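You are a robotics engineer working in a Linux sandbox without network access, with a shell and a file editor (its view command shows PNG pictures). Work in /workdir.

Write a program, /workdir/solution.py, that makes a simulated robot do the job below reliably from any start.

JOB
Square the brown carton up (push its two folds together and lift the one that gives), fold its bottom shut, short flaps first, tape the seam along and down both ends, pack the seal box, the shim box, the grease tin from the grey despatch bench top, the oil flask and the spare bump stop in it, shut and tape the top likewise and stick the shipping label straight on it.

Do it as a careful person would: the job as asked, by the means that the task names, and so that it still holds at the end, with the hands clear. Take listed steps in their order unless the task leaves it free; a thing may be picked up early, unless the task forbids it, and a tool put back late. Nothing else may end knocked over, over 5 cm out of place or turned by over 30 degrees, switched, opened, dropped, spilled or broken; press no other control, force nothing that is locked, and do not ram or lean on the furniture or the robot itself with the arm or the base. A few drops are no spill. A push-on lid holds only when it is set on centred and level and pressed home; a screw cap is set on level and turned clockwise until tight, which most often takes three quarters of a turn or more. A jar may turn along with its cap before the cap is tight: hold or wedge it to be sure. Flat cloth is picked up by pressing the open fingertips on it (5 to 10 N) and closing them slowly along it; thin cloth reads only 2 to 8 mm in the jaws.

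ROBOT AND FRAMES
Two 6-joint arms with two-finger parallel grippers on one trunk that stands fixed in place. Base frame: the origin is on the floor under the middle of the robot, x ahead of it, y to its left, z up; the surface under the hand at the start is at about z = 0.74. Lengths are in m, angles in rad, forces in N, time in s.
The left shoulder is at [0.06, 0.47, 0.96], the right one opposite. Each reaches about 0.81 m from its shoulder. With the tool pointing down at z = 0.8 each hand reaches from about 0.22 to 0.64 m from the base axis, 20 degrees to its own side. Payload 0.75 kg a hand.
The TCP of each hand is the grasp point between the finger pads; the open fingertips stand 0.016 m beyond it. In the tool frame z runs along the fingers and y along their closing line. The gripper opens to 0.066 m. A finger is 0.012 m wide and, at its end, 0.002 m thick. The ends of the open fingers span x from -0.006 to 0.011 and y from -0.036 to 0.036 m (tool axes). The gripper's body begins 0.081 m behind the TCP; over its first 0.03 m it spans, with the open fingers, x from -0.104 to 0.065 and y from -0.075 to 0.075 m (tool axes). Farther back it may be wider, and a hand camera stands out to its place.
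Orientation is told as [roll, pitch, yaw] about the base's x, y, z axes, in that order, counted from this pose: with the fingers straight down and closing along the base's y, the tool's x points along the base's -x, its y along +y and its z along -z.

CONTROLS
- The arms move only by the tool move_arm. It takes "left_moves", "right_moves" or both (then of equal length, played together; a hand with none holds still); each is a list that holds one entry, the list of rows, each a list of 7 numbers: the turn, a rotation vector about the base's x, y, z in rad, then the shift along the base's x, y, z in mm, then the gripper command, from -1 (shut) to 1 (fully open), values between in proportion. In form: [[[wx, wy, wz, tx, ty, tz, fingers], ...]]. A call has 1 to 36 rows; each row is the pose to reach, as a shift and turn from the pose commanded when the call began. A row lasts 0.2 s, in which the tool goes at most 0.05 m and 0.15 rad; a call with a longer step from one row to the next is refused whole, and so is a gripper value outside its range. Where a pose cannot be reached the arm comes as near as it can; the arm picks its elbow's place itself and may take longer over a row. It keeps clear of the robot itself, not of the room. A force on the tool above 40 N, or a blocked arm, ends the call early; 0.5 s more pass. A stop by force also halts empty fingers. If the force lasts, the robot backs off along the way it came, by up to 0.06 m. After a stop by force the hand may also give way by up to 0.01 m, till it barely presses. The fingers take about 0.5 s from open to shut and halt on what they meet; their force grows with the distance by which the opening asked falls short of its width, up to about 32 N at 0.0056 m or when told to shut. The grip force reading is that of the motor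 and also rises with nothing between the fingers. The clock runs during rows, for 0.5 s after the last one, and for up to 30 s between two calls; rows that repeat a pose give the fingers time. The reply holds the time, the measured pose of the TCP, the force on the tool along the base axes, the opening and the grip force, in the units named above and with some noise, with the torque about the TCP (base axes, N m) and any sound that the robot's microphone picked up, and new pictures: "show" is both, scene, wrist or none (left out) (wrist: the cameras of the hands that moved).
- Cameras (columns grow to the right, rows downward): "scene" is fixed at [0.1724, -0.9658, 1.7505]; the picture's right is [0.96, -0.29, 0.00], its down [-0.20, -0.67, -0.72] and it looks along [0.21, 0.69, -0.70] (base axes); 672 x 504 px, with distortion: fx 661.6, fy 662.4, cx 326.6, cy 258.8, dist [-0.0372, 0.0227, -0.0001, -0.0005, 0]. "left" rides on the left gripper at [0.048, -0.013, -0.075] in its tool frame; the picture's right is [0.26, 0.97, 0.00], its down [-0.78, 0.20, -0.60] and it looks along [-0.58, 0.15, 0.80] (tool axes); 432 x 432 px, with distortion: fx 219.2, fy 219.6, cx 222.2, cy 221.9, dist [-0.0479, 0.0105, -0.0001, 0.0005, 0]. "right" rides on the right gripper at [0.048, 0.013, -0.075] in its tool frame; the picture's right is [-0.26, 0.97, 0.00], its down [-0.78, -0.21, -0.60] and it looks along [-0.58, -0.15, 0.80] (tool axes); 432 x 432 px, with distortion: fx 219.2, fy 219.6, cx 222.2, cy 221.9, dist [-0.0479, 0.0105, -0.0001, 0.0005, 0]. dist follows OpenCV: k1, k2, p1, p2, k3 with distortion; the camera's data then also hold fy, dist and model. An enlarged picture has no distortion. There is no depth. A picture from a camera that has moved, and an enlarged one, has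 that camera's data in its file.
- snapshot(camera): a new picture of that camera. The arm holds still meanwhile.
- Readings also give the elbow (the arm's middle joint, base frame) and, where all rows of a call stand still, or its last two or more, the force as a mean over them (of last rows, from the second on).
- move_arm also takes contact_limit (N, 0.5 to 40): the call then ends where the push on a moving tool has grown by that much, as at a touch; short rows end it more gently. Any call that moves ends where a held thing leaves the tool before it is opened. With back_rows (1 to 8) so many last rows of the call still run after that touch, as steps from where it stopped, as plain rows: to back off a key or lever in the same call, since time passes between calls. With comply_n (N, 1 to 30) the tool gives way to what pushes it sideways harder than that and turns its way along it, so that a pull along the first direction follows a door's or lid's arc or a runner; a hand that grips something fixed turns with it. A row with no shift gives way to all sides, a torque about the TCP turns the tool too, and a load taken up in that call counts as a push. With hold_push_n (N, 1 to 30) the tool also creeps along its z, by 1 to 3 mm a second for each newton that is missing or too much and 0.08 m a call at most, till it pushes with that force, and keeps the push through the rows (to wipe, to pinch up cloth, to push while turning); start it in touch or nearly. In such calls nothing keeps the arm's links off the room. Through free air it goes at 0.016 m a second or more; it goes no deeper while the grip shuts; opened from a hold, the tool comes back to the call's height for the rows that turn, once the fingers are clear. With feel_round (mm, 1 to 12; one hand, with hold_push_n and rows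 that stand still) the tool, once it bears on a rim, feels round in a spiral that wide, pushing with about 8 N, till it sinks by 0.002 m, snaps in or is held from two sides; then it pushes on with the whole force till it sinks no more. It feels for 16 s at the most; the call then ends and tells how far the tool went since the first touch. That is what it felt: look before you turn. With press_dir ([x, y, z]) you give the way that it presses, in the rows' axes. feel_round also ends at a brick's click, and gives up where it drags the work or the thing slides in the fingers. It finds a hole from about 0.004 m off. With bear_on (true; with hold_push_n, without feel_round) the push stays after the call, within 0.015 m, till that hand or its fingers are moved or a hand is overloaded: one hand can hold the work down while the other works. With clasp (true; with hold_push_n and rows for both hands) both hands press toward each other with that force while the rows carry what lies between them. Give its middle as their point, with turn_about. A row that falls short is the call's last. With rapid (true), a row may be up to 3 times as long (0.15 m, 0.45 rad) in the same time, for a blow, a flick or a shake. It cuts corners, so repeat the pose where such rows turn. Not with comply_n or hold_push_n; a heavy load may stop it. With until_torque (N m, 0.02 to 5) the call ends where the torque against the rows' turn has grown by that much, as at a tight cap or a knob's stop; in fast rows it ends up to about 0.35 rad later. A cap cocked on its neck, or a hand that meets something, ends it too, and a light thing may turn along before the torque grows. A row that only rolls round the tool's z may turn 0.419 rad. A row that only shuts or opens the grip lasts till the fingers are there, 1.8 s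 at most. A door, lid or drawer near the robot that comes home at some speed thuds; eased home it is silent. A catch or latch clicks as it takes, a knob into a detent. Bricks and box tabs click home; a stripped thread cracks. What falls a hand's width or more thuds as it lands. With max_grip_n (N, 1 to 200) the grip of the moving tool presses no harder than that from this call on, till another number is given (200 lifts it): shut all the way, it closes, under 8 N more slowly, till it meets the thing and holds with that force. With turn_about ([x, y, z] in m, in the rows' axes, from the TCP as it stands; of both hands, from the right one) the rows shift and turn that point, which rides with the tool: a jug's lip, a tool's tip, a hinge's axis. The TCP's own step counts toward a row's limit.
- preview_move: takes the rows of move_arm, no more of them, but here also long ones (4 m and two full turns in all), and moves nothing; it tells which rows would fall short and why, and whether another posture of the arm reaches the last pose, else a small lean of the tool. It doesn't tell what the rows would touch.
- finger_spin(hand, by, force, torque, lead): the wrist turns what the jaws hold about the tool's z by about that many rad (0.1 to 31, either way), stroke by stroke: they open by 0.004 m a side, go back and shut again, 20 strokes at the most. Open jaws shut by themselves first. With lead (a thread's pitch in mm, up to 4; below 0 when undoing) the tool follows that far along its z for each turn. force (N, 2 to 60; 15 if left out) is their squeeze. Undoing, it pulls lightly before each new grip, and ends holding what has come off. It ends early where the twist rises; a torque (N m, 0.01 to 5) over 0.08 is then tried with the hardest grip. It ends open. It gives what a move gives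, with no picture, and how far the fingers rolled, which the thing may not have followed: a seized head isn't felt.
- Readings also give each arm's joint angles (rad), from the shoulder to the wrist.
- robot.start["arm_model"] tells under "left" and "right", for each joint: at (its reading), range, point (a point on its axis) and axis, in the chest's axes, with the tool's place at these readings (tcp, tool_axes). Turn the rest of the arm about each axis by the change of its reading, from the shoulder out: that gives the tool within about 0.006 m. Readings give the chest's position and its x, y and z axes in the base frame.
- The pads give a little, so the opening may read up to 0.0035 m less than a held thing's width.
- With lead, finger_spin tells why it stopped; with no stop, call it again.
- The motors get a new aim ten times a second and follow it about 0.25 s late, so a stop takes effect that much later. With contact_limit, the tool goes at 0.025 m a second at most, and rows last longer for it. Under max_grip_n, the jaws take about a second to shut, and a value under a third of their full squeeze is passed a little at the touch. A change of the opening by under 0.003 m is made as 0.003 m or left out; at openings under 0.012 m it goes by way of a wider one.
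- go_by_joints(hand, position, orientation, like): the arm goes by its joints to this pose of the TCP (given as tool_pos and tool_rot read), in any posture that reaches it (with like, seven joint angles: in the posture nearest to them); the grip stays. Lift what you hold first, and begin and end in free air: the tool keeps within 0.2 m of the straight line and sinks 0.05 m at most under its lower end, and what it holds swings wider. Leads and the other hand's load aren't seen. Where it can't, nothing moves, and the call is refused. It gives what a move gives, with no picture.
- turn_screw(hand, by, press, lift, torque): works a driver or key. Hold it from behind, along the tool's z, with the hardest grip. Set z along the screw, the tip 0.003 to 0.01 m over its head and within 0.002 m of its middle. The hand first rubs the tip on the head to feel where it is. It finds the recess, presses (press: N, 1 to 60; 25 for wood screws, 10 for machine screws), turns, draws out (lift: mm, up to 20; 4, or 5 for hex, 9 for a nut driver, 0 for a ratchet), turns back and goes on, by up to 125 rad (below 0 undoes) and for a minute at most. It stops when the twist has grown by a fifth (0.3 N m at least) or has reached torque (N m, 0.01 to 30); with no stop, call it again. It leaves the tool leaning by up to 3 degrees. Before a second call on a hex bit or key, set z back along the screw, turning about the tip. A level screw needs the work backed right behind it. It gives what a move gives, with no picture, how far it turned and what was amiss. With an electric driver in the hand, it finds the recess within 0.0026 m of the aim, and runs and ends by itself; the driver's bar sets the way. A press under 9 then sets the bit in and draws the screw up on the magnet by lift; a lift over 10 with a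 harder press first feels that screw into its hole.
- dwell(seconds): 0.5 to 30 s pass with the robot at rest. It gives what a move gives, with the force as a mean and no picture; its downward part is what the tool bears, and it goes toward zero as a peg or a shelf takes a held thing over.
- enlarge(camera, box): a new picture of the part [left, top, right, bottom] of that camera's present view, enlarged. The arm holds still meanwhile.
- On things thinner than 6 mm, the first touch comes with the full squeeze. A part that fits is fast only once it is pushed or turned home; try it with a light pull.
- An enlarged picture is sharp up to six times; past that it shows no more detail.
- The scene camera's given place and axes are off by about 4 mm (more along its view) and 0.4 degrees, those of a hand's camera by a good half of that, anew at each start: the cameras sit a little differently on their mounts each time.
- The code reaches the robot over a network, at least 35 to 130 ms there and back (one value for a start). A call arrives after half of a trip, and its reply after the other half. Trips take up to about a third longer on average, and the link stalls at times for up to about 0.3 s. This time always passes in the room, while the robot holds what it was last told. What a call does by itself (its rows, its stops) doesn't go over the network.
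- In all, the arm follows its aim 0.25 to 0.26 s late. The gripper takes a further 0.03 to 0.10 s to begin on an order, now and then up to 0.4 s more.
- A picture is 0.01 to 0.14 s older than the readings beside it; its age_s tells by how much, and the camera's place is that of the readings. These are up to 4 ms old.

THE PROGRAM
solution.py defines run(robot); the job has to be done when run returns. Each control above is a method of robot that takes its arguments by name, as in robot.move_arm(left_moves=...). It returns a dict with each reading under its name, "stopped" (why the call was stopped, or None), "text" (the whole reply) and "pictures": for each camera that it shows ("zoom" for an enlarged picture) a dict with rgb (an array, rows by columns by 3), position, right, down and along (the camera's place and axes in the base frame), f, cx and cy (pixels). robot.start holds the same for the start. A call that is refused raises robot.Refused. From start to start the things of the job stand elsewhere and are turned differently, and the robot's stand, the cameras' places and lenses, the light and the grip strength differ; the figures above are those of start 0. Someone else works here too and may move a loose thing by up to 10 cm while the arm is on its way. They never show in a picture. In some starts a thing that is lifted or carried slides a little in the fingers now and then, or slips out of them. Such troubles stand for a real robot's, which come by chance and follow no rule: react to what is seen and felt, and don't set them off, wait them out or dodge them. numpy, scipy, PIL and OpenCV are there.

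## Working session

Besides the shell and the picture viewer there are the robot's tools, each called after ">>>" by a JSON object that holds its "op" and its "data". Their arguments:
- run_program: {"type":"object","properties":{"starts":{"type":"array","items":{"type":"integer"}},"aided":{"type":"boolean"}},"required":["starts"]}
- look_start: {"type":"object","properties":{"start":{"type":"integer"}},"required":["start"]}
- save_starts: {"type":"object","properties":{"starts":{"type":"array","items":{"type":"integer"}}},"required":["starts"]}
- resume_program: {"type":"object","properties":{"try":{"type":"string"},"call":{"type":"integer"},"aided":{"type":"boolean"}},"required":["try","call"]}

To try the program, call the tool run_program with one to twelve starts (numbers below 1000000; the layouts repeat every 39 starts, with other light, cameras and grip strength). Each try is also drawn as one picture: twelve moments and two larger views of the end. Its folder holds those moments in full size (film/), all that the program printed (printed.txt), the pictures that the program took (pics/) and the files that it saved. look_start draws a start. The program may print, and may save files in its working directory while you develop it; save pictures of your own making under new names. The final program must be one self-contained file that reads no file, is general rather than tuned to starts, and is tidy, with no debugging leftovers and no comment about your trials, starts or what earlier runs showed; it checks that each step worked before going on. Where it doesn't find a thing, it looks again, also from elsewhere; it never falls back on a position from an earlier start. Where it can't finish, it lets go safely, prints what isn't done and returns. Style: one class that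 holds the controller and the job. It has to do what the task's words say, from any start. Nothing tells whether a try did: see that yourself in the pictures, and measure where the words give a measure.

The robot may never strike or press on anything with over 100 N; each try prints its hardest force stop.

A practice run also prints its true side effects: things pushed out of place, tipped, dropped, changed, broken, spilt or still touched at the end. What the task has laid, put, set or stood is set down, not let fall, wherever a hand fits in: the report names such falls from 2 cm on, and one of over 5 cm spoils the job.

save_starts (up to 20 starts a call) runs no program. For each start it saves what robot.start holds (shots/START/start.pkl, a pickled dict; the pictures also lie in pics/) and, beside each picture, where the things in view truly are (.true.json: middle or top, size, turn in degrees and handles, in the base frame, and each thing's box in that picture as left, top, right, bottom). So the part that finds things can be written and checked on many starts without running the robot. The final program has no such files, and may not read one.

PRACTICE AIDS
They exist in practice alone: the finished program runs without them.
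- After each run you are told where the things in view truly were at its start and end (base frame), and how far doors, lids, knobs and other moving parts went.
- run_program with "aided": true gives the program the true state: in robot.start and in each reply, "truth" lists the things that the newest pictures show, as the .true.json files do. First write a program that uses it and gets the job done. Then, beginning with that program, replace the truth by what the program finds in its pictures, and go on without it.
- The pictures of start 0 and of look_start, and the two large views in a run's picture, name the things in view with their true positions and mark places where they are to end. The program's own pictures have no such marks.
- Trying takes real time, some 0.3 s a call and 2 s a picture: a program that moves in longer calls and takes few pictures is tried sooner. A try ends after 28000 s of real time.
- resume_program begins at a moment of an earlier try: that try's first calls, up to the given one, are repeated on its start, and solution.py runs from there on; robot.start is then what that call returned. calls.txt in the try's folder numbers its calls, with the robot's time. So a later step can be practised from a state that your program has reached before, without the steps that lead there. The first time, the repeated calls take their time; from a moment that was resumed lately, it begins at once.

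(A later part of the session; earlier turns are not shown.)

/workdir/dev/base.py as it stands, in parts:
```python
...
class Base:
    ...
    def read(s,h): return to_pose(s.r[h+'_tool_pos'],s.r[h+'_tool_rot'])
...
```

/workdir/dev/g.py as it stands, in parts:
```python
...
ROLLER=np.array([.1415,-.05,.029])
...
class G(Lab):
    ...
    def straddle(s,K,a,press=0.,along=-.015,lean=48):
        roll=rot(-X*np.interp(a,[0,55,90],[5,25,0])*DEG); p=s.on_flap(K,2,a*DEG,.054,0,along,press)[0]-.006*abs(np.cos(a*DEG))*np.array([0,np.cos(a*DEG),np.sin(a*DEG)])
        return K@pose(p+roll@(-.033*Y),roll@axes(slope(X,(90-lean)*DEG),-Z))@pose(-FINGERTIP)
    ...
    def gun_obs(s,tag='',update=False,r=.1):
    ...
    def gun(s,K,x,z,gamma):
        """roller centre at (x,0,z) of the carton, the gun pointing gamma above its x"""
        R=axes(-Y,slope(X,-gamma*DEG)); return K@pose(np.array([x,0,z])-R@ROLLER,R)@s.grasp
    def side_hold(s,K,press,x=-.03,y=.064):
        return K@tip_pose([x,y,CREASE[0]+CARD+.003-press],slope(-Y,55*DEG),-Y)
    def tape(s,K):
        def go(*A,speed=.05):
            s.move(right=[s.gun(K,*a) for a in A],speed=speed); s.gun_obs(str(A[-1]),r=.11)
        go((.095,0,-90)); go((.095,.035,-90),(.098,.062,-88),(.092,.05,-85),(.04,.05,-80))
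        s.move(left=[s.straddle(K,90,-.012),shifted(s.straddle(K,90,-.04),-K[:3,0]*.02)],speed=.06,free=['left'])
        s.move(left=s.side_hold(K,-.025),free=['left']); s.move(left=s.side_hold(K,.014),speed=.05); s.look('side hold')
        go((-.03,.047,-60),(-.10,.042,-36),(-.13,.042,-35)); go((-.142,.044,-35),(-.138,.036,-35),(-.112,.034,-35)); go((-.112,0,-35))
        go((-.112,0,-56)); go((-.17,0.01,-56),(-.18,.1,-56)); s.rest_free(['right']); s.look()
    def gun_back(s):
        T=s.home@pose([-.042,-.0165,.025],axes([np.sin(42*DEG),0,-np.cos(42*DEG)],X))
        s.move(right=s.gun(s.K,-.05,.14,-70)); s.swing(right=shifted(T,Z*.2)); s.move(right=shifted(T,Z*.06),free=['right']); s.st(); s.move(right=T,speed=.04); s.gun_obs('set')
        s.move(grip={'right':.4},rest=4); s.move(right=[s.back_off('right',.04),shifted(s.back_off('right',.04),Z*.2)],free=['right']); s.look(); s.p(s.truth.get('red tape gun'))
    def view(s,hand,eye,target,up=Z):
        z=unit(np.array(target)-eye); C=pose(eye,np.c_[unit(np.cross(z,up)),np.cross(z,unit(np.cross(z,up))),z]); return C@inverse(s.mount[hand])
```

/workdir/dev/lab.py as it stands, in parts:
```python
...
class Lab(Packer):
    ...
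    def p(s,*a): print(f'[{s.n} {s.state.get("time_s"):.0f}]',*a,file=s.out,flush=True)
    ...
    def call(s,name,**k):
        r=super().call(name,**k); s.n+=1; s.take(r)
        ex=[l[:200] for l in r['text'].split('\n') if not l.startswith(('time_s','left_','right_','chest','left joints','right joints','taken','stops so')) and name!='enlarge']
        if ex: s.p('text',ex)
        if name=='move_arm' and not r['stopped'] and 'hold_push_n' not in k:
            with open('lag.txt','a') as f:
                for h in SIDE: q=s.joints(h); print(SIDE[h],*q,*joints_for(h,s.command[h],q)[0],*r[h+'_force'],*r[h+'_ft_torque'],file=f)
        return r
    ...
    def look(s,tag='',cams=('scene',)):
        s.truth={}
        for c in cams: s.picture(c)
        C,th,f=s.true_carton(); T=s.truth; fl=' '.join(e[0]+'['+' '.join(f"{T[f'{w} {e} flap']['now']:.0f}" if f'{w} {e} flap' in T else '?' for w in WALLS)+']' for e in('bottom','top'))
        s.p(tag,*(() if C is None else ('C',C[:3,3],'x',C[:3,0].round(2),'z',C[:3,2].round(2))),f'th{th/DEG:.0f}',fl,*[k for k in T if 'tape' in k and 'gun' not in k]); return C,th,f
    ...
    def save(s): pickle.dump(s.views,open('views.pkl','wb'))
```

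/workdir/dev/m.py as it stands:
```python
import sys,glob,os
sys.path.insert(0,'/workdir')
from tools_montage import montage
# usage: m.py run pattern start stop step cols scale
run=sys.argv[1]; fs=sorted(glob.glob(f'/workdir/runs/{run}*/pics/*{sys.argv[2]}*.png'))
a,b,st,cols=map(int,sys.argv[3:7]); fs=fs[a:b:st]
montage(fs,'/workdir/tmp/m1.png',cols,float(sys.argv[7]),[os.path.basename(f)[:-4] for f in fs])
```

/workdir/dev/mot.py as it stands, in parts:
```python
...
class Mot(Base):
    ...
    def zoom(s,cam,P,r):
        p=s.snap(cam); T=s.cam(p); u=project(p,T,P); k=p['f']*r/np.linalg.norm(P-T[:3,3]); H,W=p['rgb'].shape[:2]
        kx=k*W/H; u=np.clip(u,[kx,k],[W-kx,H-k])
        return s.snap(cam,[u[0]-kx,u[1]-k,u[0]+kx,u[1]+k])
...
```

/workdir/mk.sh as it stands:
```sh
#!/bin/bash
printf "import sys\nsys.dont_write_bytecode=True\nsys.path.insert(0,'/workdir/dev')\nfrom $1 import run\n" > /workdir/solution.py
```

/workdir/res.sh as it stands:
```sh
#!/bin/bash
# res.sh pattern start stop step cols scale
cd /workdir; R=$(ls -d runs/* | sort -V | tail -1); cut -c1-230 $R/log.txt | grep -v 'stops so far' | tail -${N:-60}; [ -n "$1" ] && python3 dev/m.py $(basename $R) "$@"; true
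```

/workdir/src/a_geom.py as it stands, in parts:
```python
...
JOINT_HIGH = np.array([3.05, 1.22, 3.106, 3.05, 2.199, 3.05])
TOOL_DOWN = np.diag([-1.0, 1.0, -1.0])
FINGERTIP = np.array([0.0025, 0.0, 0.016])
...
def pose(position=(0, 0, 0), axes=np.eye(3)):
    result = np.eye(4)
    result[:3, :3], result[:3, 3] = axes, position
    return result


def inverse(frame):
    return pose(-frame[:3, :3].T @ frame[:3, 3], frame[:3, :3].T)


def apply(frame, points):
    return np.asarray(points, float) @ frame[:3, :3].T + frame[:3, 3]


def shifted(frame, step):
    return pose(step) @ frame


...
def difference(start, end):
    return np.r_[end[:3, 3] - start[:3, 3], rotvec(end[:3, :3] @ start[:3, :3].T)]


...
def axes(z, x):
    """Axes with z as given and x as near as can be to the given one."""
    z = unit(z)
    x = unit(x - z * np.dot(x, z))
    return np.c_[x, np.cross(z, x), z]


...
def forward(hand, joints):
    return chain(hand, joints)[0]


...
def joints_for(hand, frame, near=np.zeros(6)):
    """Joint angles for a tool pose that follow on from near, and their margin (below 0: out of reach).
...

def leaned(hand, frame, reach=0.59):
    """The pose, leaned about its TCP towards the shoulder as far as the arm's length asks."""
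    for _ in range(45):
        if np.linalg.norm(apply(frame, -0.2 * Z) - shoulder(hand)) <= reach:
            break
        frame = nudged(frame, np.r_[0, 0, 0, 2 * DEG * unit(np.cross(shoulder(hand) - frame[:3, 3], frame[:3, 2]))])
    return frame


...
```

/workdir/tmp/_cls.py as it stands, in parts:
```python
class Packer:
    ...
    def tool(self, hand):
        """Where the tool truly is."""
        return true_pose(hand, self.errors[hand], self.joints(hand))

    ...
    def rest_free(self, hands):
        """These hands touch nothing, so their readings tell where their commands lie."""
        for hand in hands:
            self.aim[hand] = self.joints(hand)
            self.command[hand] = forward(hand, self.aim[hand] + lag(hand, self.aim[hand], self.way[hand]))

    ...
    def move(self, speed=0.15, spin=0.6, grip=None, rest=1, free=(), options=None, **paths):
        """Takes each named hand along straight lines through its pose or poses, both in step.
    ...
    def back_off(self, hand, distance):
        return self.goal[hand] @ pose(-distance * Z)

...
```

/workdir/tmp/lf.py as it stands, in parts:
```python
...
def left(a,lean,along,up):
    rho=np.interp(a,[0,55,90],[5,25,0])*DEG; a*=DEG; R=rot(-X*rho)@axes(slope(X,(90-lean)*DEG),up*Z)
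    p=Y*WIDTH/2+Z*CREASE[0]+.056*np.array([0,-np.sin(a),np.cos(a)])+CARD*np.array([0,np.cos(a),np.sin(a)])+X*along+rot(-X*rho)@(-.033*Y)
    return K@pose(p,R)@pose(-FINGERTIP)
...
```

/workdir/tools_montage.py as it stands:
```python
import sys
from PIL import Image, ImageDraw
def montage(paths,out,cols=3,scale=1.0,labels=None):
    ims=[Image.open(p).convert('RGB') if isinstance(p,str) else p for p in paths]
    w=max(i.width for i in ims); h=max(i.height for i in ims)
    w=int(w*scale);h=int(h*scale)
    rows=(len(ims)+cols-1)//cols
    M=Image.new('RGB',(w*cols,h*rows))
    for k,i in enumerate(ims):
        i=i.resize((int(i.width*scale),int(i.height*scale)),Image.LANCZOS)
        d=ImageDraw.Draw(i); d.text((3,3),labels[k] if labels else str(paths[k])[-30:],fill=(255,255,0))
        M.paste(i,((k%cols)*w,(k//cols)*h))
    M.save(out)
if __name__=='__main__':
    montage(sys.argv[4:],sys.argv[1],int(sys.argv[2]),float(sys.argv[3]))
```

>>> {"op": "resume_program", "data": {"try": "037_start21", "call": 144, "aided": true}}

```text
start 21: the program ran to its end; ended at 200 s after 20 calls; force stops 0; side effects: w carton back bottom is still touched; w gun is still touched; picture: runs/040_start21/film.png
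truly, at the start (base frame, m): brown carton middle [0.37, -0.065, 0.742], turned -90.0 degrees; seal box middle [0.255, 0.235, 0.756], turned -87.0 degrees; brown carton inside top [0.325, -0.065, 0.828], turned -90.0 degrees; shim box middle [0.565, 0.08, 0.751], turned 93.0 degrees; grease tin middle [0.33, 0.135, 0.753], turned -80.0 degrees; oil flask middle [0.34, 0.243, 0.755], turned -93.0 degrees; spare bump stop middle [0.433, 0.264, 0.76], turned -16.0 degrees; shipping label middle [0.525, 0.195, 0.815], turned -90.0 degrees; brown carton left wall middle [0.37, -0.03, 0.749], turned to 2.0 degrees (shut 90.0, open 0.0); brown carton left bottom flap middle [0.28, -0.03, 0.749], turned to 0.0 degrees (shut 90.0, open 0.0); brown carton front bottom flap middle [0.276, -0.065, 0.742], turned to 0.0 degrees (shut 90.0, open 0.0); brown carton left top flap middle [0.46, -0.03, 0.749], turned to 0.0 degrees (shut 90.0, open 0.0); brown carton front top flap middle [0.464, -0.065, 0.742], turned to 0.0 degrees (shut 90.0, open 0.0); brown carton back wall middle [0.37, -0.235, 0.752], turned to 178.0 degrees (shut 90.0, open 0.0); brown carton back bottom flap middle [0.276, -0.235, 0.752], turned to 0.0 degrees (shut 90.0, open 0.0); brown carton back top flap middle [0.464, -0.235, 0.752], turned to 0.0 degrees (shut 90.0, open 0.0)
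truly, at the end (base frame, m): brown carton middle [0.304, -0.162, 0.876], turned -35.0 degrees; seal box middle [0.255, 0.235, 0.756], turned -87.0 degrees; brown carton inside top [0.354, -0.091, 0.921], turned -35.0 degrees; shim box middle [0.565, 0.08, 0.751], turned 93.0 degrees; grease tin middle [0.331, 0.141, 0.753], turned -80.0 degrees; oil flask middle [0.34, 0.255, 0.755], turned -93.0 degrees; spare bump stop middle [0.433, 0.264, 0.76], turned -16.0 degrees; shipping label middle [0.525, 0.195, 0.815], turned -90.0 degrees; brown carton back bottom flap middle [0.381, -0.057, 0.927], turned to 90.3 degrees (shut 90.0, open 0.0); red tape gun middle [0.198, 0.022, 1.068], turned -35.0 degrees; brown carton back wall middle [0.406, -0.021, 0.876], turned to 90.7 degrees (shut 90.0, open 0.0); brown carton left bottom flap middle [0.29, -0.047, 0.923], turned to 90.0 degrees (shut 90.0, open 0.0); brown carton right bottom flap middle [0.419, -0.137, 0.923], turned to 90.0 degrees (shut 90.0, open 0.0); brown carton front bottom flap middle [0.329, -0.127, 0.927], turned to 90.3 degrees (shut 90.0, open 0.0); brown carton left wall middle [0.255, -0.021, 0.876], turned to 89.3 degrees (shut 90.0, open 0.0); brown carton right wall middle [0.454, -0.162, 0.876], turned to 89.3 degrees (shut 90.0, open 0.0)
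truly, parts that move: brown carton left wall turns from 90 (shut) to 0 (open) degrees: 2 at the start, 2 to 89.3 on the way, 89.3 at the end; brown carton left bottom flap turns from 90 (shut) to 0 (open) degrees: 0 at the start, 0 to 90 on the way, 90 at the end; brown carton front bottom flap turns from 90 (shut) to 0 (open) degrees: 0 at the start, 0 to 90.3 on the way, 90.3 at the end; brown carton left top flap turns from 90 (shut) to 0 (open) degrees: 0 at the start, 0 to 0 on the way, 0 at the end; brown carton front top flap turns from 90 (shut) to 0 (open) degrees: 0 at the start, 0 to 0 on the way, 0 at the end; brown carton back wall turns from 90 (shut) to 0 (open) degrees: 178 at the start, 90.7 to 178 on the way, 90.7 at the end; brown carton back bottom flap turns from 90 (shut) to 0 (open) degrees: 0 at the start, 0 to 90.3 on the way, 90.3 at the end; brown carton back top flap turns from 90 (shut) to 0 (open) degrees: 0 at the start, 0 to 0 on the way, 0 at the end
```

```bash
cd /workdir; N=110 ./res.sh zoom 0 100 1 5 0.45 | sed 's/ L \[.*o0.0[0-9]* R/ R/'
```

```text
[145 188] text ['heard: rip, rip']
[146 188] [ -0.04    0.055 -62.   ] roller [-0.036  0.001  0.066] slip [ 1.  0.  1. -2.  1. -1.] R [ 0.279 -0.026  1.119] e[-1.  0.  8.] F[ -2 -10  -6] o0.0220
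[148 190] [ -0.048   0.055 -59.556] roller [-0.045  0.001  0.065] slip [ 1.  0.  1. -2.  1. -1.] R [ 0.266 -0.016  1.116] e[-1.  0.  8.] F[ -2 -10  -6] o0.0220
[150 191] [ -0.057   0.055 -57.111] roller [-0.052  0.001  0.066] slip [ 1.  1.  1. -2.  1. -1.] R [ 0.254 -0.007  1.113] e[-0.  1.  8.] F[  0 -10  -6] o0.0220
[152 193] [ -0.065   0.055 -54.667] roller [-0.059 -0.     0.066] slip [ 1.  1.  1. -1.  1. -1.] R [0.242 0.002 1.109] e[0. 1. 7.] F[  0 -10  -4] o0.0220
[154 194] [ -0.073   0.055 -52.222] roller [-0.069  0.002  0.065] slip [ 1.  1.  0. -2.  1. -1.] R [0.229 0.012 1.106] e[0. 1. 7.] F[  0 -10  -4] o0.0220
[156 195] [ -0.082   0.055 -49.778] roller [-0.079  0.001  0.066] slip [ 1.  0.  1. -2.  1. -1.] R [0.215 0.02  1.102] e[-1.  1.  7.] F[  1 -12  -5] o0.0220
[158 197] [ -0.09    0.055 -47.333] roller [-0.087  0.003  0.066] slip [ 1.  0.  1. -2.  1. -1.] R [0.203 0.029 1.097] e[-1.  1.  7.] F[  2 -12  -5] o0.0220
[160 198] [ -0.098   0.055 -44.889] roller [-0.097  0.     0.065] slip [ 1.  0.  1. -2.  1. -0.] R [0.19  0.038 1.093] e[-2.  1.  6.] F[  2 -13  -4] o0.0220
[162 199] [ -0.107   0.055 -42.444] roller [-0.105  0.002  0.065] slip [ 1.  1.  1. -2.  1. -1.] R [0.177 0.046 1.088] e[-2.  0.  6.] F[  2 -13  -5] o0.0220
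[163 200] text ['heard: snap']
[164 200] [ -0.115   0.055 -40.   ] roller [-0.113  0.001  0.065] slip [ 1. -0.  0. -2.  1. -0.] R [0.166 0.055 1.083] e[-1.  0.  6.] F[  3 -12  -5] o0.0220
```

View /workdir/tmp/m1.png

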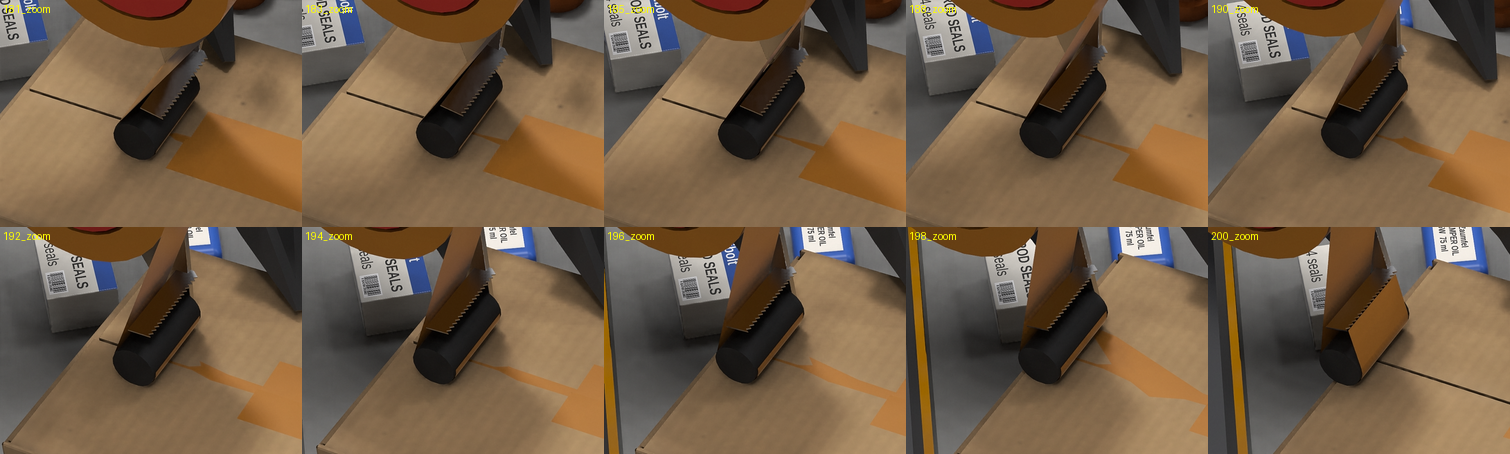

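```bash
cd /workdir; python3 - <<'E'
s=open('dev/g.py').read()
a=s.index("    def tape(s,K)"); b=s.index("    def gun_back")
s=s[:a]+'''    def tape(s,K):
        def go(*A,speed=.05):
            s.heard=''; s.move(right=[s.gun(K,*a) for a in A],speed=speed); r=apply(inverse(K)@s.tool('right')@inverse(s.grasp),ROLLER); s.gun_obs(f'{np.round(A[-1],3)} est {r}',r=.11); return r
        s.move(left=s.straddle(K,90,.028),speed=.04); go((.14,0,-90))
        for x in np.arange(.108,.08,-.006):
            go((x,0,-90),speed=.025)
            if 'rip' in s.heard: break
        x-=.005; go((x,0,-90),(x,.035,-90),(.10,.062,-88),(.092,.05,-85),(.04,.05,-80),speed=.04); s.look()
        s.move(left=[s.straddle(K,90,-.012),shifted(s.straddle(K,90,-.04),-K[:3,0]*.02)],speed=.06,free=['left'])
        s.move(left=s.side_hold(K,-.025),free=['left']); s.move(left=s.side_hold(K,.02),speed=.05); s.look('side hold')
        top=go((-.03,.047,-60),(-.09,.042,-36),(-.11,.042,-35))[2]
        for x in np.arange(-.135,-.17,-.005):
            r=go((x,.042,-35),speed=.03)
            if r[2]<top-.012: break
        go((r[0]+.004,.036,-35),(r[0]+.024,.034,-35),speed=.03); go((r[0]+.024,0,-35),speed=.04)
        go((r[0]+.02,0,-56)); go((-.17,0.01,-56),(-.18,.1,-56)); s.rest_free(['right']); s.look()
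'''+s[b:]
open('dev/g.py','w').write(s)
s=open('dev/lab.py').read()
s=s.replace("        if ex: s.p('text',ex)\n","        if ex: s.p('text',ex); s.heard=getattr(s,'heard','')+str(ex)\n")
open('dev/lab.py','w').write(s)
E
./mk.sh f11; cd dev; python3 dry.py f11 035 gun | tail
```

```text
CK taped 172
CK back 184
dry ok 235.5
```

>>> {"op": "resume_program", "data": {"try": "035_start21", "call": 124, "aided": true}}

```text
start 21: the program ran to its end; ended at 227 s after 40 calls; force stops 0; side effects: none; picture: runs/041_start21/film.png
truly, at the start (base frame, m): brown carton middle [0.37, -0.065, 0.742], turned -90.0 degrees; seal box middle [0.255, 0.235, 0.756], turned -87.0 degrees; brown carton inside top [0.325, -0.065, 0.828], turned -90.0 degrees; shim box middle [0.565, 0.08, 0.751], turned 93.0 degrees; grease tin middle [0.33, 0.135, 0.753], turned -80.0 degrees; oil flask middle [0.34, 0.243, 0.755], turned -93.0 degrees; spare bump stop middle [0.433, 0.264, 0.76], turned -16.0 degrees; shipping label middle [0.525, 0.195, 0.815], turned -90.0 degrees; brown carton left wall middle [0.37, -0.03, 0.749], turned to 2.0 degrees (shut 90.0, open 0.0); brown carton left bottom flap middle [0.28, -0.03, 0.749], turned to 0.0 degrees (shut 90.0, open 0.0); brown carton front bottom flap middle [0.276, -0.065, 0.742], turned to 0.0 degrees (shut 90.0, open 0.0); brown carton left top flap middle [0.46, -0.03, 0.749], turned to 0.0 degrees (shut 90.0, open 0.0); brown carton front top flap middle [0.464, -0.065, 0.742], turned to 0.0 degrees (shut 90.0, open 0.0); brown carton back wall middle [0.37, -0.235, 0.752], turned to 178.0 degrees (shut 90.0, open 0.0); brown carton back bottom flap middle [0.276, -0.235, 0.752], turned to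 0.0 degrees (shut 90.0, open 0.0); brown carton back top flap middle [0.464, -0.235, 0.752], turned to 0.0 degrees (shut 90.0, open 0.0)
truly, at the end (base frame, m): brown carton middle [0.307, -0.153, 0.876], turned -36.0 degrees; seal box middle [0.255, 0.235, 0.756], turned -87.0 degrees; brown carton inside top [0.358, -0.083, 0.921], turned -36.0 degrees; shim box middle [0.565, 0.08, 0.751], turned 93.0 degrees; grease tin middle [0.331, 0.141, 0.753], turned -80.0 degrees; oil flask middle [0.34, 0.255, 0.755], turned -93.0 degrees; spare bump stop middle [0.433, 0.264, 0.76], turned -16.0 degrees; shipping label middle [0.525, 0.195, 0.815], turned -90.0 degrees; brown carton left wall middle [0.26, -0.012, 0.876], turned to 89.2 degrees (shut 90.0, open 0.0); brown carton left bottom flap middle [0.294, -0.038, 0.923], turned to 90.0 degrees (shut 90.0, open 0.0); red tape gun middle [0.4, -0.496, 0.769], turned 6.0 degrees; brown carton left top flap middle [0.261, -0.013, 0.787], turned to 2.7 degrees (shut 90.0, open 0.0); brown carton back bottom flap middle [0.385, -0.049, 0.927], turned to 90.3 degrees (shut 90.0, open 0.0); brown carton front bottom flap middle [0.332, -0.118, 0.927], turned to 90.2 degrees (shut 90.0, open 0.0); brown carton back wall middle [0.41, -0.013, 0.876], turned to 90.8 degrees (shut 90.0, open 0.0); brown carton back top flap middle [0.41, -0.014, 0.783], turned to 1.3 degrees (shut 90.0, open 0.0)
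truly, parts that move: brown carton left wall turns from 90 (shut) to 0 (open) degrees: 2 at the start, 2 to 89.3 on the way, 89.2 at the end; brown carton left bottom flap turns from 90 (shut) to 0 (open) degrees: 0 at the start, 0 to 90 on the way, 90 at the end; brown carton front bottom flap turns from 90 (shut) to 0 (open) degrees: 0 at the start, 0 to 90.3 on the way, 90.2 at the end; brown carton left top flap turns from 90 (shut) to 0 (open) degrees: 0 at the start, 0 to 2.7 on the way, 2.7 at the end; brown carton front top flap turns from 90 (shut) to 0 (open) degrees: 0 at the start, 0 to 2.3 on the way, 0.6 at the end; brown carton back wall turns from 90 (shut) to 0 (open) degrees: 178 at the start, 90.7 to 178 on the way, 90.8 at the end; brown carton back bottom flap turns from 90 (shut) to 0 (open) degrees: 0 at the start, 0 to 90.3 on the way, 90.3 at the end; brown carton back top flap turns from 90 (shut) to 0 (open) degrees: 0 at the start, 0 to 1.3 on the way, 1.3 at the end
CK taped 152
CK back 164
```

```bash
cd /workdir; N=110 ./res.sh | sed 's/ L \[.*o0.0[0-9]* R/ R/'; python3 - <<'E'
import glob,sys
sys.path.insert(0,'/workdir')
from tools_montage import montage
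fs=sorted(glob.glob('/workdir/runs/041*/pics/*zoom.png'))[-9:-1]+sorted(glob.glob('/workdir/runs/041*/pics/*left.png'))+sorted(glob.glob('/workdir/runs/041*/pics/*scene.png'))[-1:]
montage(fs,'/workdir/tmp/m1.png',5,.45,[f[-12:-4] for f in fs])
E
```

```text
[127 167] [  0.14   0.   -90.  ] est [ 0.14  -0.001  0.   ] roller [0.139 0.001 0.001] slip [ 0.  0.  1. -3.  0.  0.] R [ 0.5   -0.183  1.063] e[-2. -0.  1.] F[14  6 -2] 
[129 170] [  0.108   0.    -90.   ] est [ 0.135 -0.005  0.001] roller [ 0.138 -0.005  0.001] slip [ 0.  0.  0.  2.  0. -1.] R [ 0.486 -0.177  1.065] e[ 10. -13.   3.] F[1
[130 171] text ['heard: rip']
[131 171] [  0.102   0.    -90.   ] est [ 0.133 -0.005  0.001] roller [ 0.138 -0.005  0.001] slip [ 0.  0.  1. -1.  0. -1.] R [ 0.482 -0.175  1.066] e[ 11. -15.   3.] F[1
[132 176] text ['heard: rip, rip, rip']
[133 176] [  0.04   0.05 -80.  ] est [0.045 0.006 0.065] roller [0.046 0.007 0.065] slip [ 0.  0.  1. -2.  0. -1.] R [ 0.395 -0.107  1.131] e[ 1. -1. 15.] F[8 6 5] o0.021
[134 176]  C [ 0.356 -0.088  0.875] x [ 0.82 -0.58  0.  ] z [-0.  0.  1.] th89 b[90 90 90 90] t[0 -0 ? ?]
[138 184] side hold C [ 0.354 -0.091  0.875] x [ 0.82 -0.58  0.  ] z [-0.  0.  1.] th89 b[90 90 90 90] t[2 -0 ? ?]
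[139 191] text ['heard: rip, rip, rip, rip, rip']
[140 191] [ -0.11    0.042 -35.   ] est [-0.102  0.004  0.062] roller [-0.1    0.003  0.065] slip [ 1.  0.  1. -2.  1. -1.] R [0.163 0.058 1.065] e[ 1. -0. 13.] F[  3 -13
[142 193] [ -0.135   0.042 -35.   ] est [-0.138  0.001  0.047] roller [-0.139  0.001  0.047] slip [ 1.  0.  1. -2.  1. -0.] R [0.136 0.074 1.056] e[-5.  1.  3.] F[  3 -15
[144 194] [ -0.114   0.034 -35.   ] est [-0.13   0.001  0.034] roller [-0.134 -0.     0.031] slip [ 0. -0.  1. -2.  1.  1.] R [0.143 0.065 1.046] e[-15.   4.   2.] F[-7 2
[146 196] [ -0.114   0.    -35.   ] est [-0.13   0.001  0.002] roller [-0.133  0.    -0.001] slip [ 0.  0.  1. -2.  1.  1.] R [0.144 0.065 1.014] e[-14.   4.   4.] F[-3  
[147 198] text ['heard: snap']
[148 198] [ -0.118   0.    -56.   ] est [-0.134  0.     0.   ] roller [-0.137 -0.001 -0.001] slip [-0. -0.  1. -2.  1.  1.] R [0.189 0.035 1.051] e[-13.   5.   1.] F[-3 1
[150 202] [ -0.18   0.1  -56.  ] est [-0.181  0.001  0.104] roller [-0.185 -0.     0.102] slip [-1.  0.  0. -2.  1.  1.] R [0.148 0.067 1.153] e[-3.  1.  3.] F[  2 -15 -1
[151 202]  C [ 0.355 -0.092  0.875] x [ 0.82 -0.58  0.  ] z [0. 0. 1.] th89 b[90 90 90 90] t[2 ? ? ?]
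[152 204] CK taped 152
[155 215] R [ 0.36  -0.519  0.827] e[ 1. -1.  2.] F[2 0 1] o0.0220
[157 217] set roller [ 0.412 -0.252 -0.107] slip [ 1. -2.  3. -2.  7.  1.] R [ 0.358 -0.517  0.767] e[-0.  1.  2.] F[-4  1  5] o0.0217
[159 220] text ["right hand out of reach, approached as far as the arm can: row 2 (row 2: the arm would meet the robot's body; short by 0.005 m and 0.0 rad)"]
[160 220]  C [ 0.355 -0.092  0.875] x [ 0.82 -0.58  0.  ] z [-0.  0.  1.] th89 b[90 90 90 90] t[2 -0 ? ?]
[160 220] {'name': 'red tape gun', 'centre': [0.4, -0.496, 0.769], 'size': [0.307, 0.125, 0.058], 'yaw': 6.0, 'tilt': 0, 'foot_top_z': [0.74, 0.798], 'handles': [[0.309, -0.523, 0.769]]}
[163 226]  C [ 0.358 -0.083  0.875] x [ 0.81 -0.58 -0.  ] z [-0. -0.  1.] th89 b[90 ? 90 90] t[? ? 1 3]
[164 227] CK back 164
```

View /workdir/tmp/m1.png

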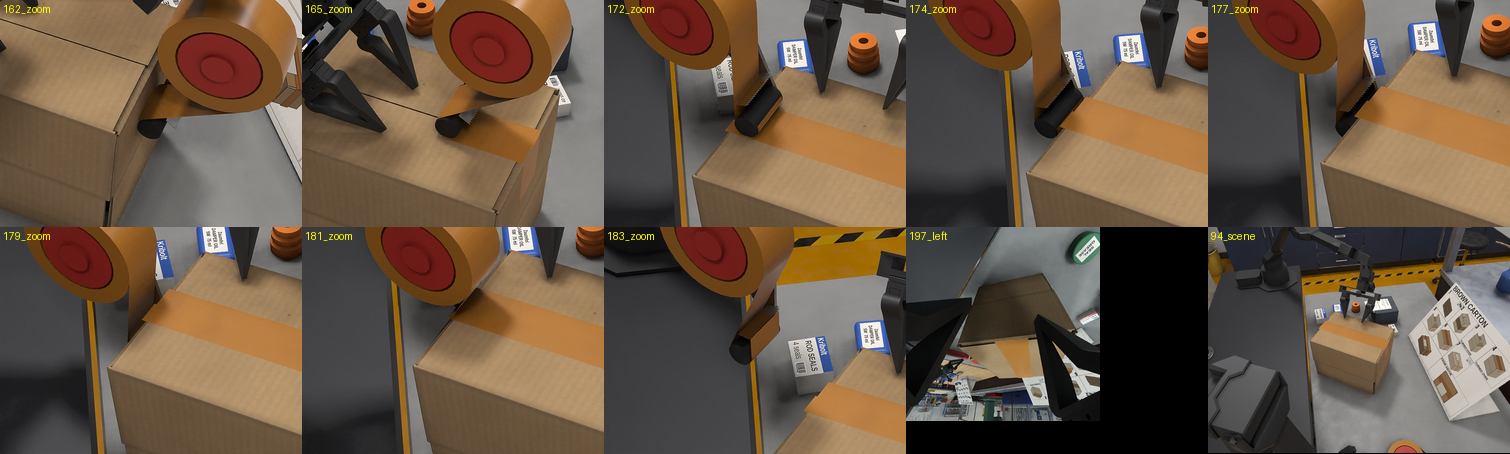

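```bash
cd /workdir; python3 - <<'E'
from PIL import Image
import numpy as np
a=Image.open('runs/041_start21/pics/197_left.png').crop((100,100,400,325)).resize((672,504),Image.LANCZOS); a=Image.fromarray((255*(np.array(a)/255)**.6).astype('uint8'))
o=Image.new('RGB',(2016,504)); o.paste(a,(0,0)); o.paste(Image.open('runs/041_start21/pics/177_zoom.png'),(672,0)); o.paste(Image.open('runs/041_start21/pics/183_zoom.png'),(1344,0)); o.save('tmp/m1.png')
E
tail -14 runs/041_start21/lag.txt | head -0; python3 - <<'E'
import sys; sys.path.insert(0,'/workdir/dev')
from lab import *
D=np.loadtxt('/workdir/runs/041_start21/lag.txt'); h='right'
def jac(h,q): T=forward(h,q); return np.array([difference(T,forward(h,q+s))/1e-4 for s in 1e-4*np.eye(6)])
for r in D[D[:,0]==-1][:15]:
    q,c=r[1:7],r[7:13]; print(forward(h,q)[:3,3],((c-q-lag(h,q,0))*1e3).round(0).astype(int),(-jac(h,q)@r[13:19]).round(2))
E
```

```text
[ 0.505 -0.187  1.061] [ 1 -9  3  3  1 -3] [ 0.97 -2.7   1.67  0.06  2.01 -0.02]
[ 0.501 -0.184  1.063] [-6 -5 -2 11 12 -2] [ 1.03 -2.61  1.86  0.09  2.27 -0.  ]
[ 0.486 -0.178  1.065] [25 -7  8 24  8 50] [ 3.05 -2.54  2.28  1.15  2.62  0.44]
[ 0.483 -0.177  1.065] [28 -5  6 28 11 57] [ 3.25 -1.87  2.76  1.27  2.75  0.48]
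[ 0.395 -0.109  1.128] [-1  4 23 18  1 -2] [ 0.53  0.68  3.33  0.23  2.1  -0.  ]
[ 0.395 -0.109  1.128] [-2  5 22 18  0 -3] [-0.02  0.81  3.21  0.    2.01 -0.07]
[ 0.395 -0.109  1.128] [-3  6 21 21  1 -7] [-0.12  0.9   2.86  0.05  1.72 -0.02]
[ 0.394 -0.109  1.128] [ -5   7  19  21   0 -10] [ 0.32  0.84  2.9   0.1   1.73 -0.08]
[0.166 0.053 1.062] [-1 27 -6 30  0 59] [ 2.81  0.82 -2.08  0.02 -2.59  0.42]
[0.14  0.069 1.052] [ -9  19 -11  18   5  -3] [ 2.69 -1.41 -3.25 -1.37 -2.6  -0.17]
[0.147 0.06  1.043] [-30 -15  11   0   1 -16] [-5.02 -3.75  1.84 -1.01  4.32 -0.41]
[0.148 0.06  1.011] [-29  17  15   1  -2 -12] [-1.73  0.49  1.1  -0.59  0.74 -0.44]
[0.192 0.03  1.048] [-30 -18  15  11  -7 -30] [-3.66 -2.71  2.09 -0.67  3.45 -0.31]
[0.15  0.064 1.148] [ -7   1  21  19 -11   9] [ 2.32 -2.66 -3.95 -0.98 -3.53 -0.19]
[ 0.296 -0.038  1.198] [  5 -21  18  -4 -11   0] [-0.8  -2.6   1.07 -0.27  2.19 -0.11]
```

View /workdir/tmp/m1.png

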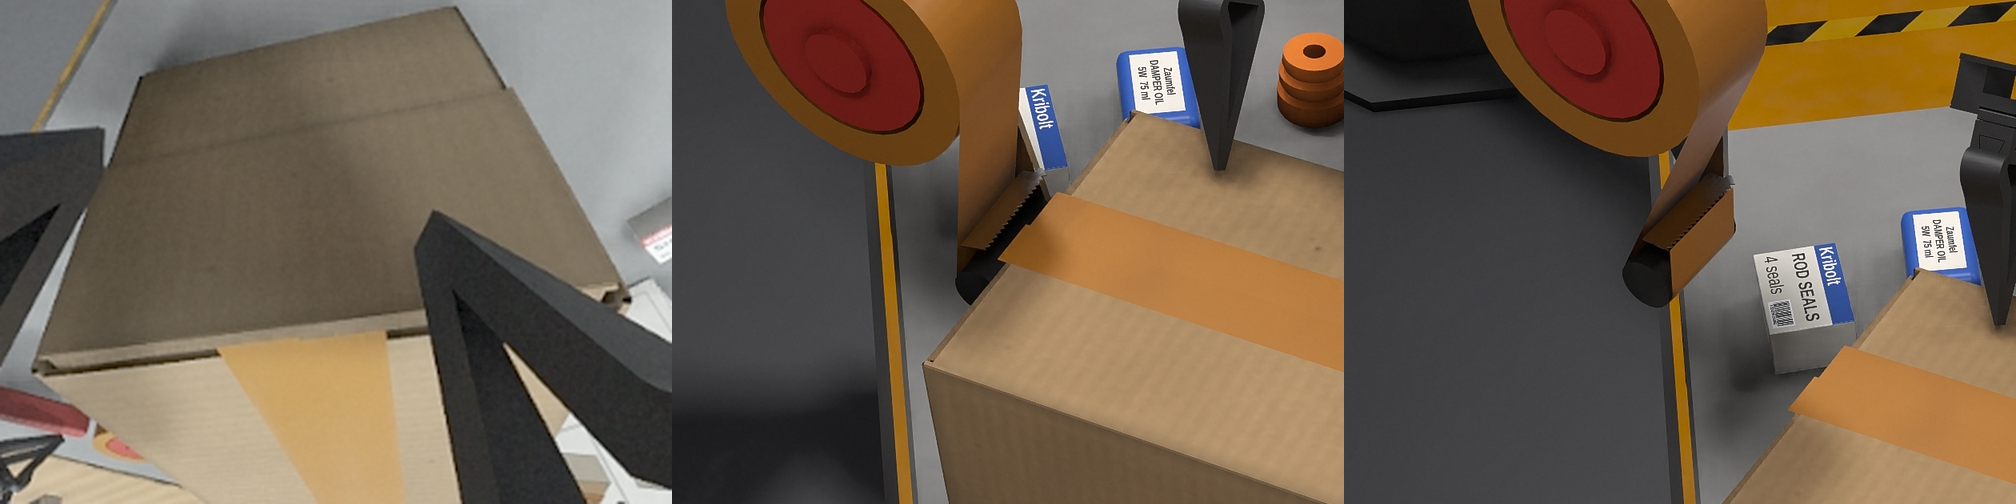

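```bash
cd /workdir; cat > tmp/stiff2.py <<'E'
import sys; sys.path.insert(0,'/workdir/dev')
from g import *
def jac(h,q,p): 
    f=lambda q:apply(forward(h,q),p); return np.array([(f(q+s)-f(q))/1e-4 for s in 1e-4*np.eye(6)])
K=pose([.356,-.089,.876],rot(Z*-35.3*DEG)); g=pose([-.045,-.0175,.023],axes([np.sin(52*DEG),0,-np.cos(52*DEG)],X)); p=apply(inverse(g),ROLLER); com=apply(inverse(g),[.03,-.005,.025])
S=[]
for run in('037','038','039','040','041'):
    D=np.loadtxt(glob.glob(f'/workdir/runs/{run}*/lag.txt')[0])
    for r in D[D[:,0]==-1]:
        q,c=r[1:7],r[7:13]; x=apply(inverse(K)@forward('right',q),p); d=c-q-lag('right',q,0)
        if abs(x[1])>.03: continue
        n=X if .12<x[0]<.15 and x[2]<.04 and d[5]>.02 else -X if -.15<x[0]<-.115 and x[2]<.04 and d[0]<-.012 else Z if abs(x[0])<.12 and x[2]<.075 else None
        if n is not None: S.append((d,-jac('right',q,p)@K[:3,:3]@n,-jac('right',q,com)@-Z,n,x))
D=np.array([s[0] for s in S]); T=np.array([s[1] for s in S]); W=np.array([s[2] for s in S]); print(len(S))
def res(x):
    C=np.r_[x[:5],1/8.6]; return ((D-C*(T*x[12:,None]+W*x[5])-x[6:12])/[.005,.008,.008,.005,.004,.005]).ravel()
r=least_squares(res,np.r_[np.full(5,.02),0,np.zeros(6),np.full(len(S),5.)],loss='soft_l1'); x=r.x
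print('K',1/x[:5],'w',x[5],'off',x[6:12]); print(np.std(res(x).reshape(-1,6),0))
for s,f in list(zip(S,x[12:]))[::3]: print(s[3],s[4],round(f,1))
E
python3 tmp/stiff2.py
```

```text
59
K [ 50.685 897.689 251.166  71.075 271.326] w 0.5404057537641458 off [-0.006  0.009  0.003  0.012 -0.001  0.003]
[1.433 1.725 1.099 1.188 1.464 1.051]
[1. 0. 0.] [ 0.127 -0.003  0.001] 3.8
[0. 0. 1.] [0.078 0.007 0.063] 8.4
[0. 0. 1.] [0.039 0.006 0.063] 8.8
[0. 0. 1.] [-0.11   0.001  0.059] 2.1
[-1. -0. -0.] [-0.126  0.    -0.003] 1.6
[0. 0. 1.] [0.04  0.009 0.061] 6.3
[0. 0. 1.] [0.049 0.003 0.06 ] 4.7
[0. 0. 1.] [-0.068  0.002  0.059] 5.1
[0. 0. 1.] [-0.107  0.004  0.056] 7.5
[0. 0. 1.] [-0.092  0.009  0.039] 14.7
[0. 0. 1.] [ 0.116 -0.002 -0.   ] -18.3
[0. 0. 1.] [0.042 0.008 0.063] 10.0
[0. 0. 1.] [-0.102  0.003  0.054] 7.7
[0. 0. 1.] [-0.037  0.001  0.06 ] 2.0
[0. 0. 1.] [-0.06   0.002  0.059] 3.2
[0. 0. 1.] [-0.085  0.002  0.059] 2.5
[0. 0. 1.] [-0.11   0.001  0.059] 1.8
[0. 0. 1.] [0.042 0.008 0.063] 10.1
[0. 0. 1.] [0.041 0.007 0.063] 8.9
[-1. -0. -0.] [-0.125  0.    -0.002] 1.9
```

```bash
cd /workdir; python3 - <<'E'
s=open('src/a_geom.py').read()
s=s.replace("TOOL_DOWN =","STIFFNESS = np.array([50, 250, 260, 75, 250, 8.6])\nTOOL_DOWN =")
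s=s.replace('''def leaned(hand''','''def pressed(hand, frame, force, point=FINGERTIP):
    """The pose to aim at so that the soft arm, held up at frame, pushes with this force at a point of the tool."""
    joints = joints_for(hand, frame)[0]
    levers = [apply(forward(hand, joints + step), point) - apply(frame, point) for step in 1e-4 * np.eye(6)]
    return forward(hand, joints + np.array(levers) @ force / 1e-4 / STIFFNESS)


def leaned(hand''')
open('src/a_geom.py','w').write(s)
s=open('dev/g.py').read()
a=s.index("    def tape(s,K)"); b=s.index("    def gun_back")
s=s[:a]+'''    def tape(s,K):
        def at(x,z,g,fx=0,fz=0): return pressed('right',s.gun(K,x+fx*.001,z+fz*.0005,g),K[:3,:3]@[fx,0,fz],apply(inverse(s.grasp),ROLLER))
        def go(*A,speed=.05):
            s.heard=''; s.move(right=[at(*a) for a in A],speed=speed); r=apply(inverse(K)@s.tool('right')@inverse(s.grasp),ROLLER); s.gun_obs(f'{np.round(A[-1],3)} est {r}',r=.11); return r
        W,T=.1355,.0665
        s.move(left=s.straddle(K,90,.028),speed=.04); go((.14,0,-90))
        for f in np.arange(4,9,1.):
            go((W,0,-90,-f),speed=.025)
            if 'rip' in s.heard: break
        f+=1.5; go((W,0,-90,-f),(W,.04,-90,-f),(W-.003,T-.005,-88,-f*.8),(.10,T,-85,-1,-9),(.04,T,-80,-1,-9),speed=.04); s.look()
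        s.move(left=[s.straddle(K,90,-.012),shifted(s.straddle(K,90,-.04),-K[:3,0]*.02)],speed=.06,free=['left'])
        s.move(left=s.side_hold(K,-.025),free=['left']); s.move(left=s.side_hold(K,.024),speed=.05); s.look('side hold')
        top=go((-.03,T,-60,-1,-8),(-.08,T,-36,-1,-8),(-.10,T,-35,-1,-8))[2]
        for x in np.arange(-.12,-.16,-.005):
            r=go((x,T,-35,-1,-7),speed=.03)
            if r[2]<top-.01: break
        go((r[0],.038,-35,1.5),(r[0]+.003,.036,-35,f+1),speed=.03); go((r[0]+.003,0,-35,f+1),speed=.04)
        go((r[0]+.003,0,-56,f-2)); go((-.16,0.0,-56),(-.17,.1,-56)); s.rest_free(['right']); s.look()
'''+s[b:]
s=s.replace("s.move(right=[s.back_off('right',.04),shifted(s.back_off('right',.04),Z*.2)]","s.move(right=[s.back_off('right',.025),shifted(s.back_off('right',.025),Z*.2)]")
open('dev/g.py','w').write(s)
E
./mk.sh f11; cd dev; python3 dry.py f11 035 gun | tail
```

```text
CK taped 174
CK back 186
dry ok 238.1
```

>>> {"op": "resume_program", "data": {"try": "035_start21", "call": 124, "aided": true}}

```text
start 21: the program ran to its end; ended at 242 s after 62 calls; force stops 0; side effects: w carton left is still touched; w carton back bottom is still touched; picture: runs/042_start21/film.png
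truly, at the start (base frame, m): brown carton middle [0.37, -0.065, 0.742], turned -90.0 degrees; seal box middle [0.255, 0.235, 0.756], turned -87.0 degrees; brown carton inside top [0.325, -0.065, 0.828], turned -90.0 degrees; shim box middle [0.565, 0.08, 0.751], turned 93.0 degrees; grease tin middle [0.33, 0.135, 0.753], turned -80.0 degrees; oil flask middle [0.34, 0.243, 0.755], turned -93.0 degrees; spare bump stop middle [0.433, 0.264, 0.76], turned -16.0 degrees; shipping label middle [0.525, 0.195, 0.815], turned -90.0 degrees; brown carton left wall middle [0.37, -0.03, 0.749], turned to 2.0 degrees (shut 90.0, open 0.0); brown carton left bottom flap middle [0.28, -0.03, 0.749], turned to 0.0 degrees (shut 90.0, open 0.0); brown carton front bottom flap middle [0.276, -0.065, 0.742], turned to 0.0 degrees (shut 90.0, open 0.0); brown carton left top flap middle [0.46, -0.03, 0.749], turned to 0.0 degrees (shut 90.0, open 0.0); brown carton front top flap middle [0.464, -0.065, 0.742], turned to 0.0 degrees (shut 90.0, open 0.0); brown carton back wall middle [0.37, -0.235, 0.752], turned to 178.0 degrees (shut 90.0, open 0.0); brown carton back bottom flap middle [0.276, -0.235, 0.752], turned to 0.0 degrees (shut 90.0, open 0.0); brown carton back top flap middle [0.464, -0.235, 0.752], turned to 0.0 degrees (shut 90.0, open 0.0)
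truly, at the end (base frame, m): brown carton middle [0.281, -0.127, 0.876], turned -29.0 degrees; seal box middle [0.255, 0.235, 0.756], turned -87.0 degrees; brown carton inside top [0.322, -0.051, 0.921], turned -29.0 degrees; shim box middle [0.565, 0.08, 0.751], turned 93.0 degrees; grease tin middle [0.331, 0.141, 0.753], turned -80.0 degrees; oil flask middle [0.34, 0.255, 0.755], turned -93.0 degrees; spare bump stop middle [0.433, 0.264, 0.76], turned -16.0 degrees; shipping label middle [0.525, 0.195, 0.815], turned -90.0 degrees; brown carton left bottom flap middle [0.254, -0.013, 0.923], turned to 90.0 degrees (shut 90.0, open 0.0); brown carton left wall middle [0.216, 0.008, 0.876], turned to 89.6 degrees (shut 90.0, open 0.0); brown carton back bottom flap middle [0.344, -0.013, 0.927], turned to 90.3 degrees (shut 90.0, open 0.0); brown carton front bottom flap middle [0.302, -0.089, 0.927], turned to 90.2 degrees (shut 90.0, open 0.0); brown carton back wall middle [0.365, 0.025, 0.876], turned to 90.4 degrees (shut 90.0, open 0.0); brown carton left top flap middle [0.218, 0.007, 0.787], turned to 2.7 degrees (shut 90.0, open 0.0); brown carton right bottom flap middle [0.392, -0.088, 0.923], turned to 90.0 degrees (shut 90.0, open 0.0); brown carton back top flap middle [0.365, 0.025, 0.783], turned to -0.1 degrees (shut 90.0, open 0.0)
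truly, parts that move: brown carton left wall turns from 90 (shut) to 0 (open) degrees: 2 at the start, 2 to 89.7 on the way, 89.6 at the end; brown carton left bottom flap turns from 90 (shut) to 0 (open) degrees: 0 at the start, 0 to 90 on the way, 90 at the end; brown carton front bottom flap turns from 90 (shut) to 0 (open) degrees: 0 at the start, 0 to 90.3 on the way, 90.2 at the end; brown carton left top flap turns from 90 (shut) to 0 (open) degrees: 0 at the start, 0 to 2.7 on the way, 2.7 at the end; brown carton front top flap turns from 90 (shut) to 0 (open) degrees: 0 at the start, 0 to 1.7 on the way, 1.7 at the end; brown carton back wall turns from 90 (shut) to 0 (open) degrees: 178 at the start, 90.3 to 178 on the way, 90.4 at the end; brown carton back bottom flap turns from 90 (shut) to 0 (open) degrees: 0 at the start, 0 to 90.3 on the way, 90.3 at the end; brown carton back top flap turns from 90 (shut) to 0 (open) degrees: 0 at the start, -0.1 to 0 on the way, -0.1 at the end
CK taped 174
CK back 186
```

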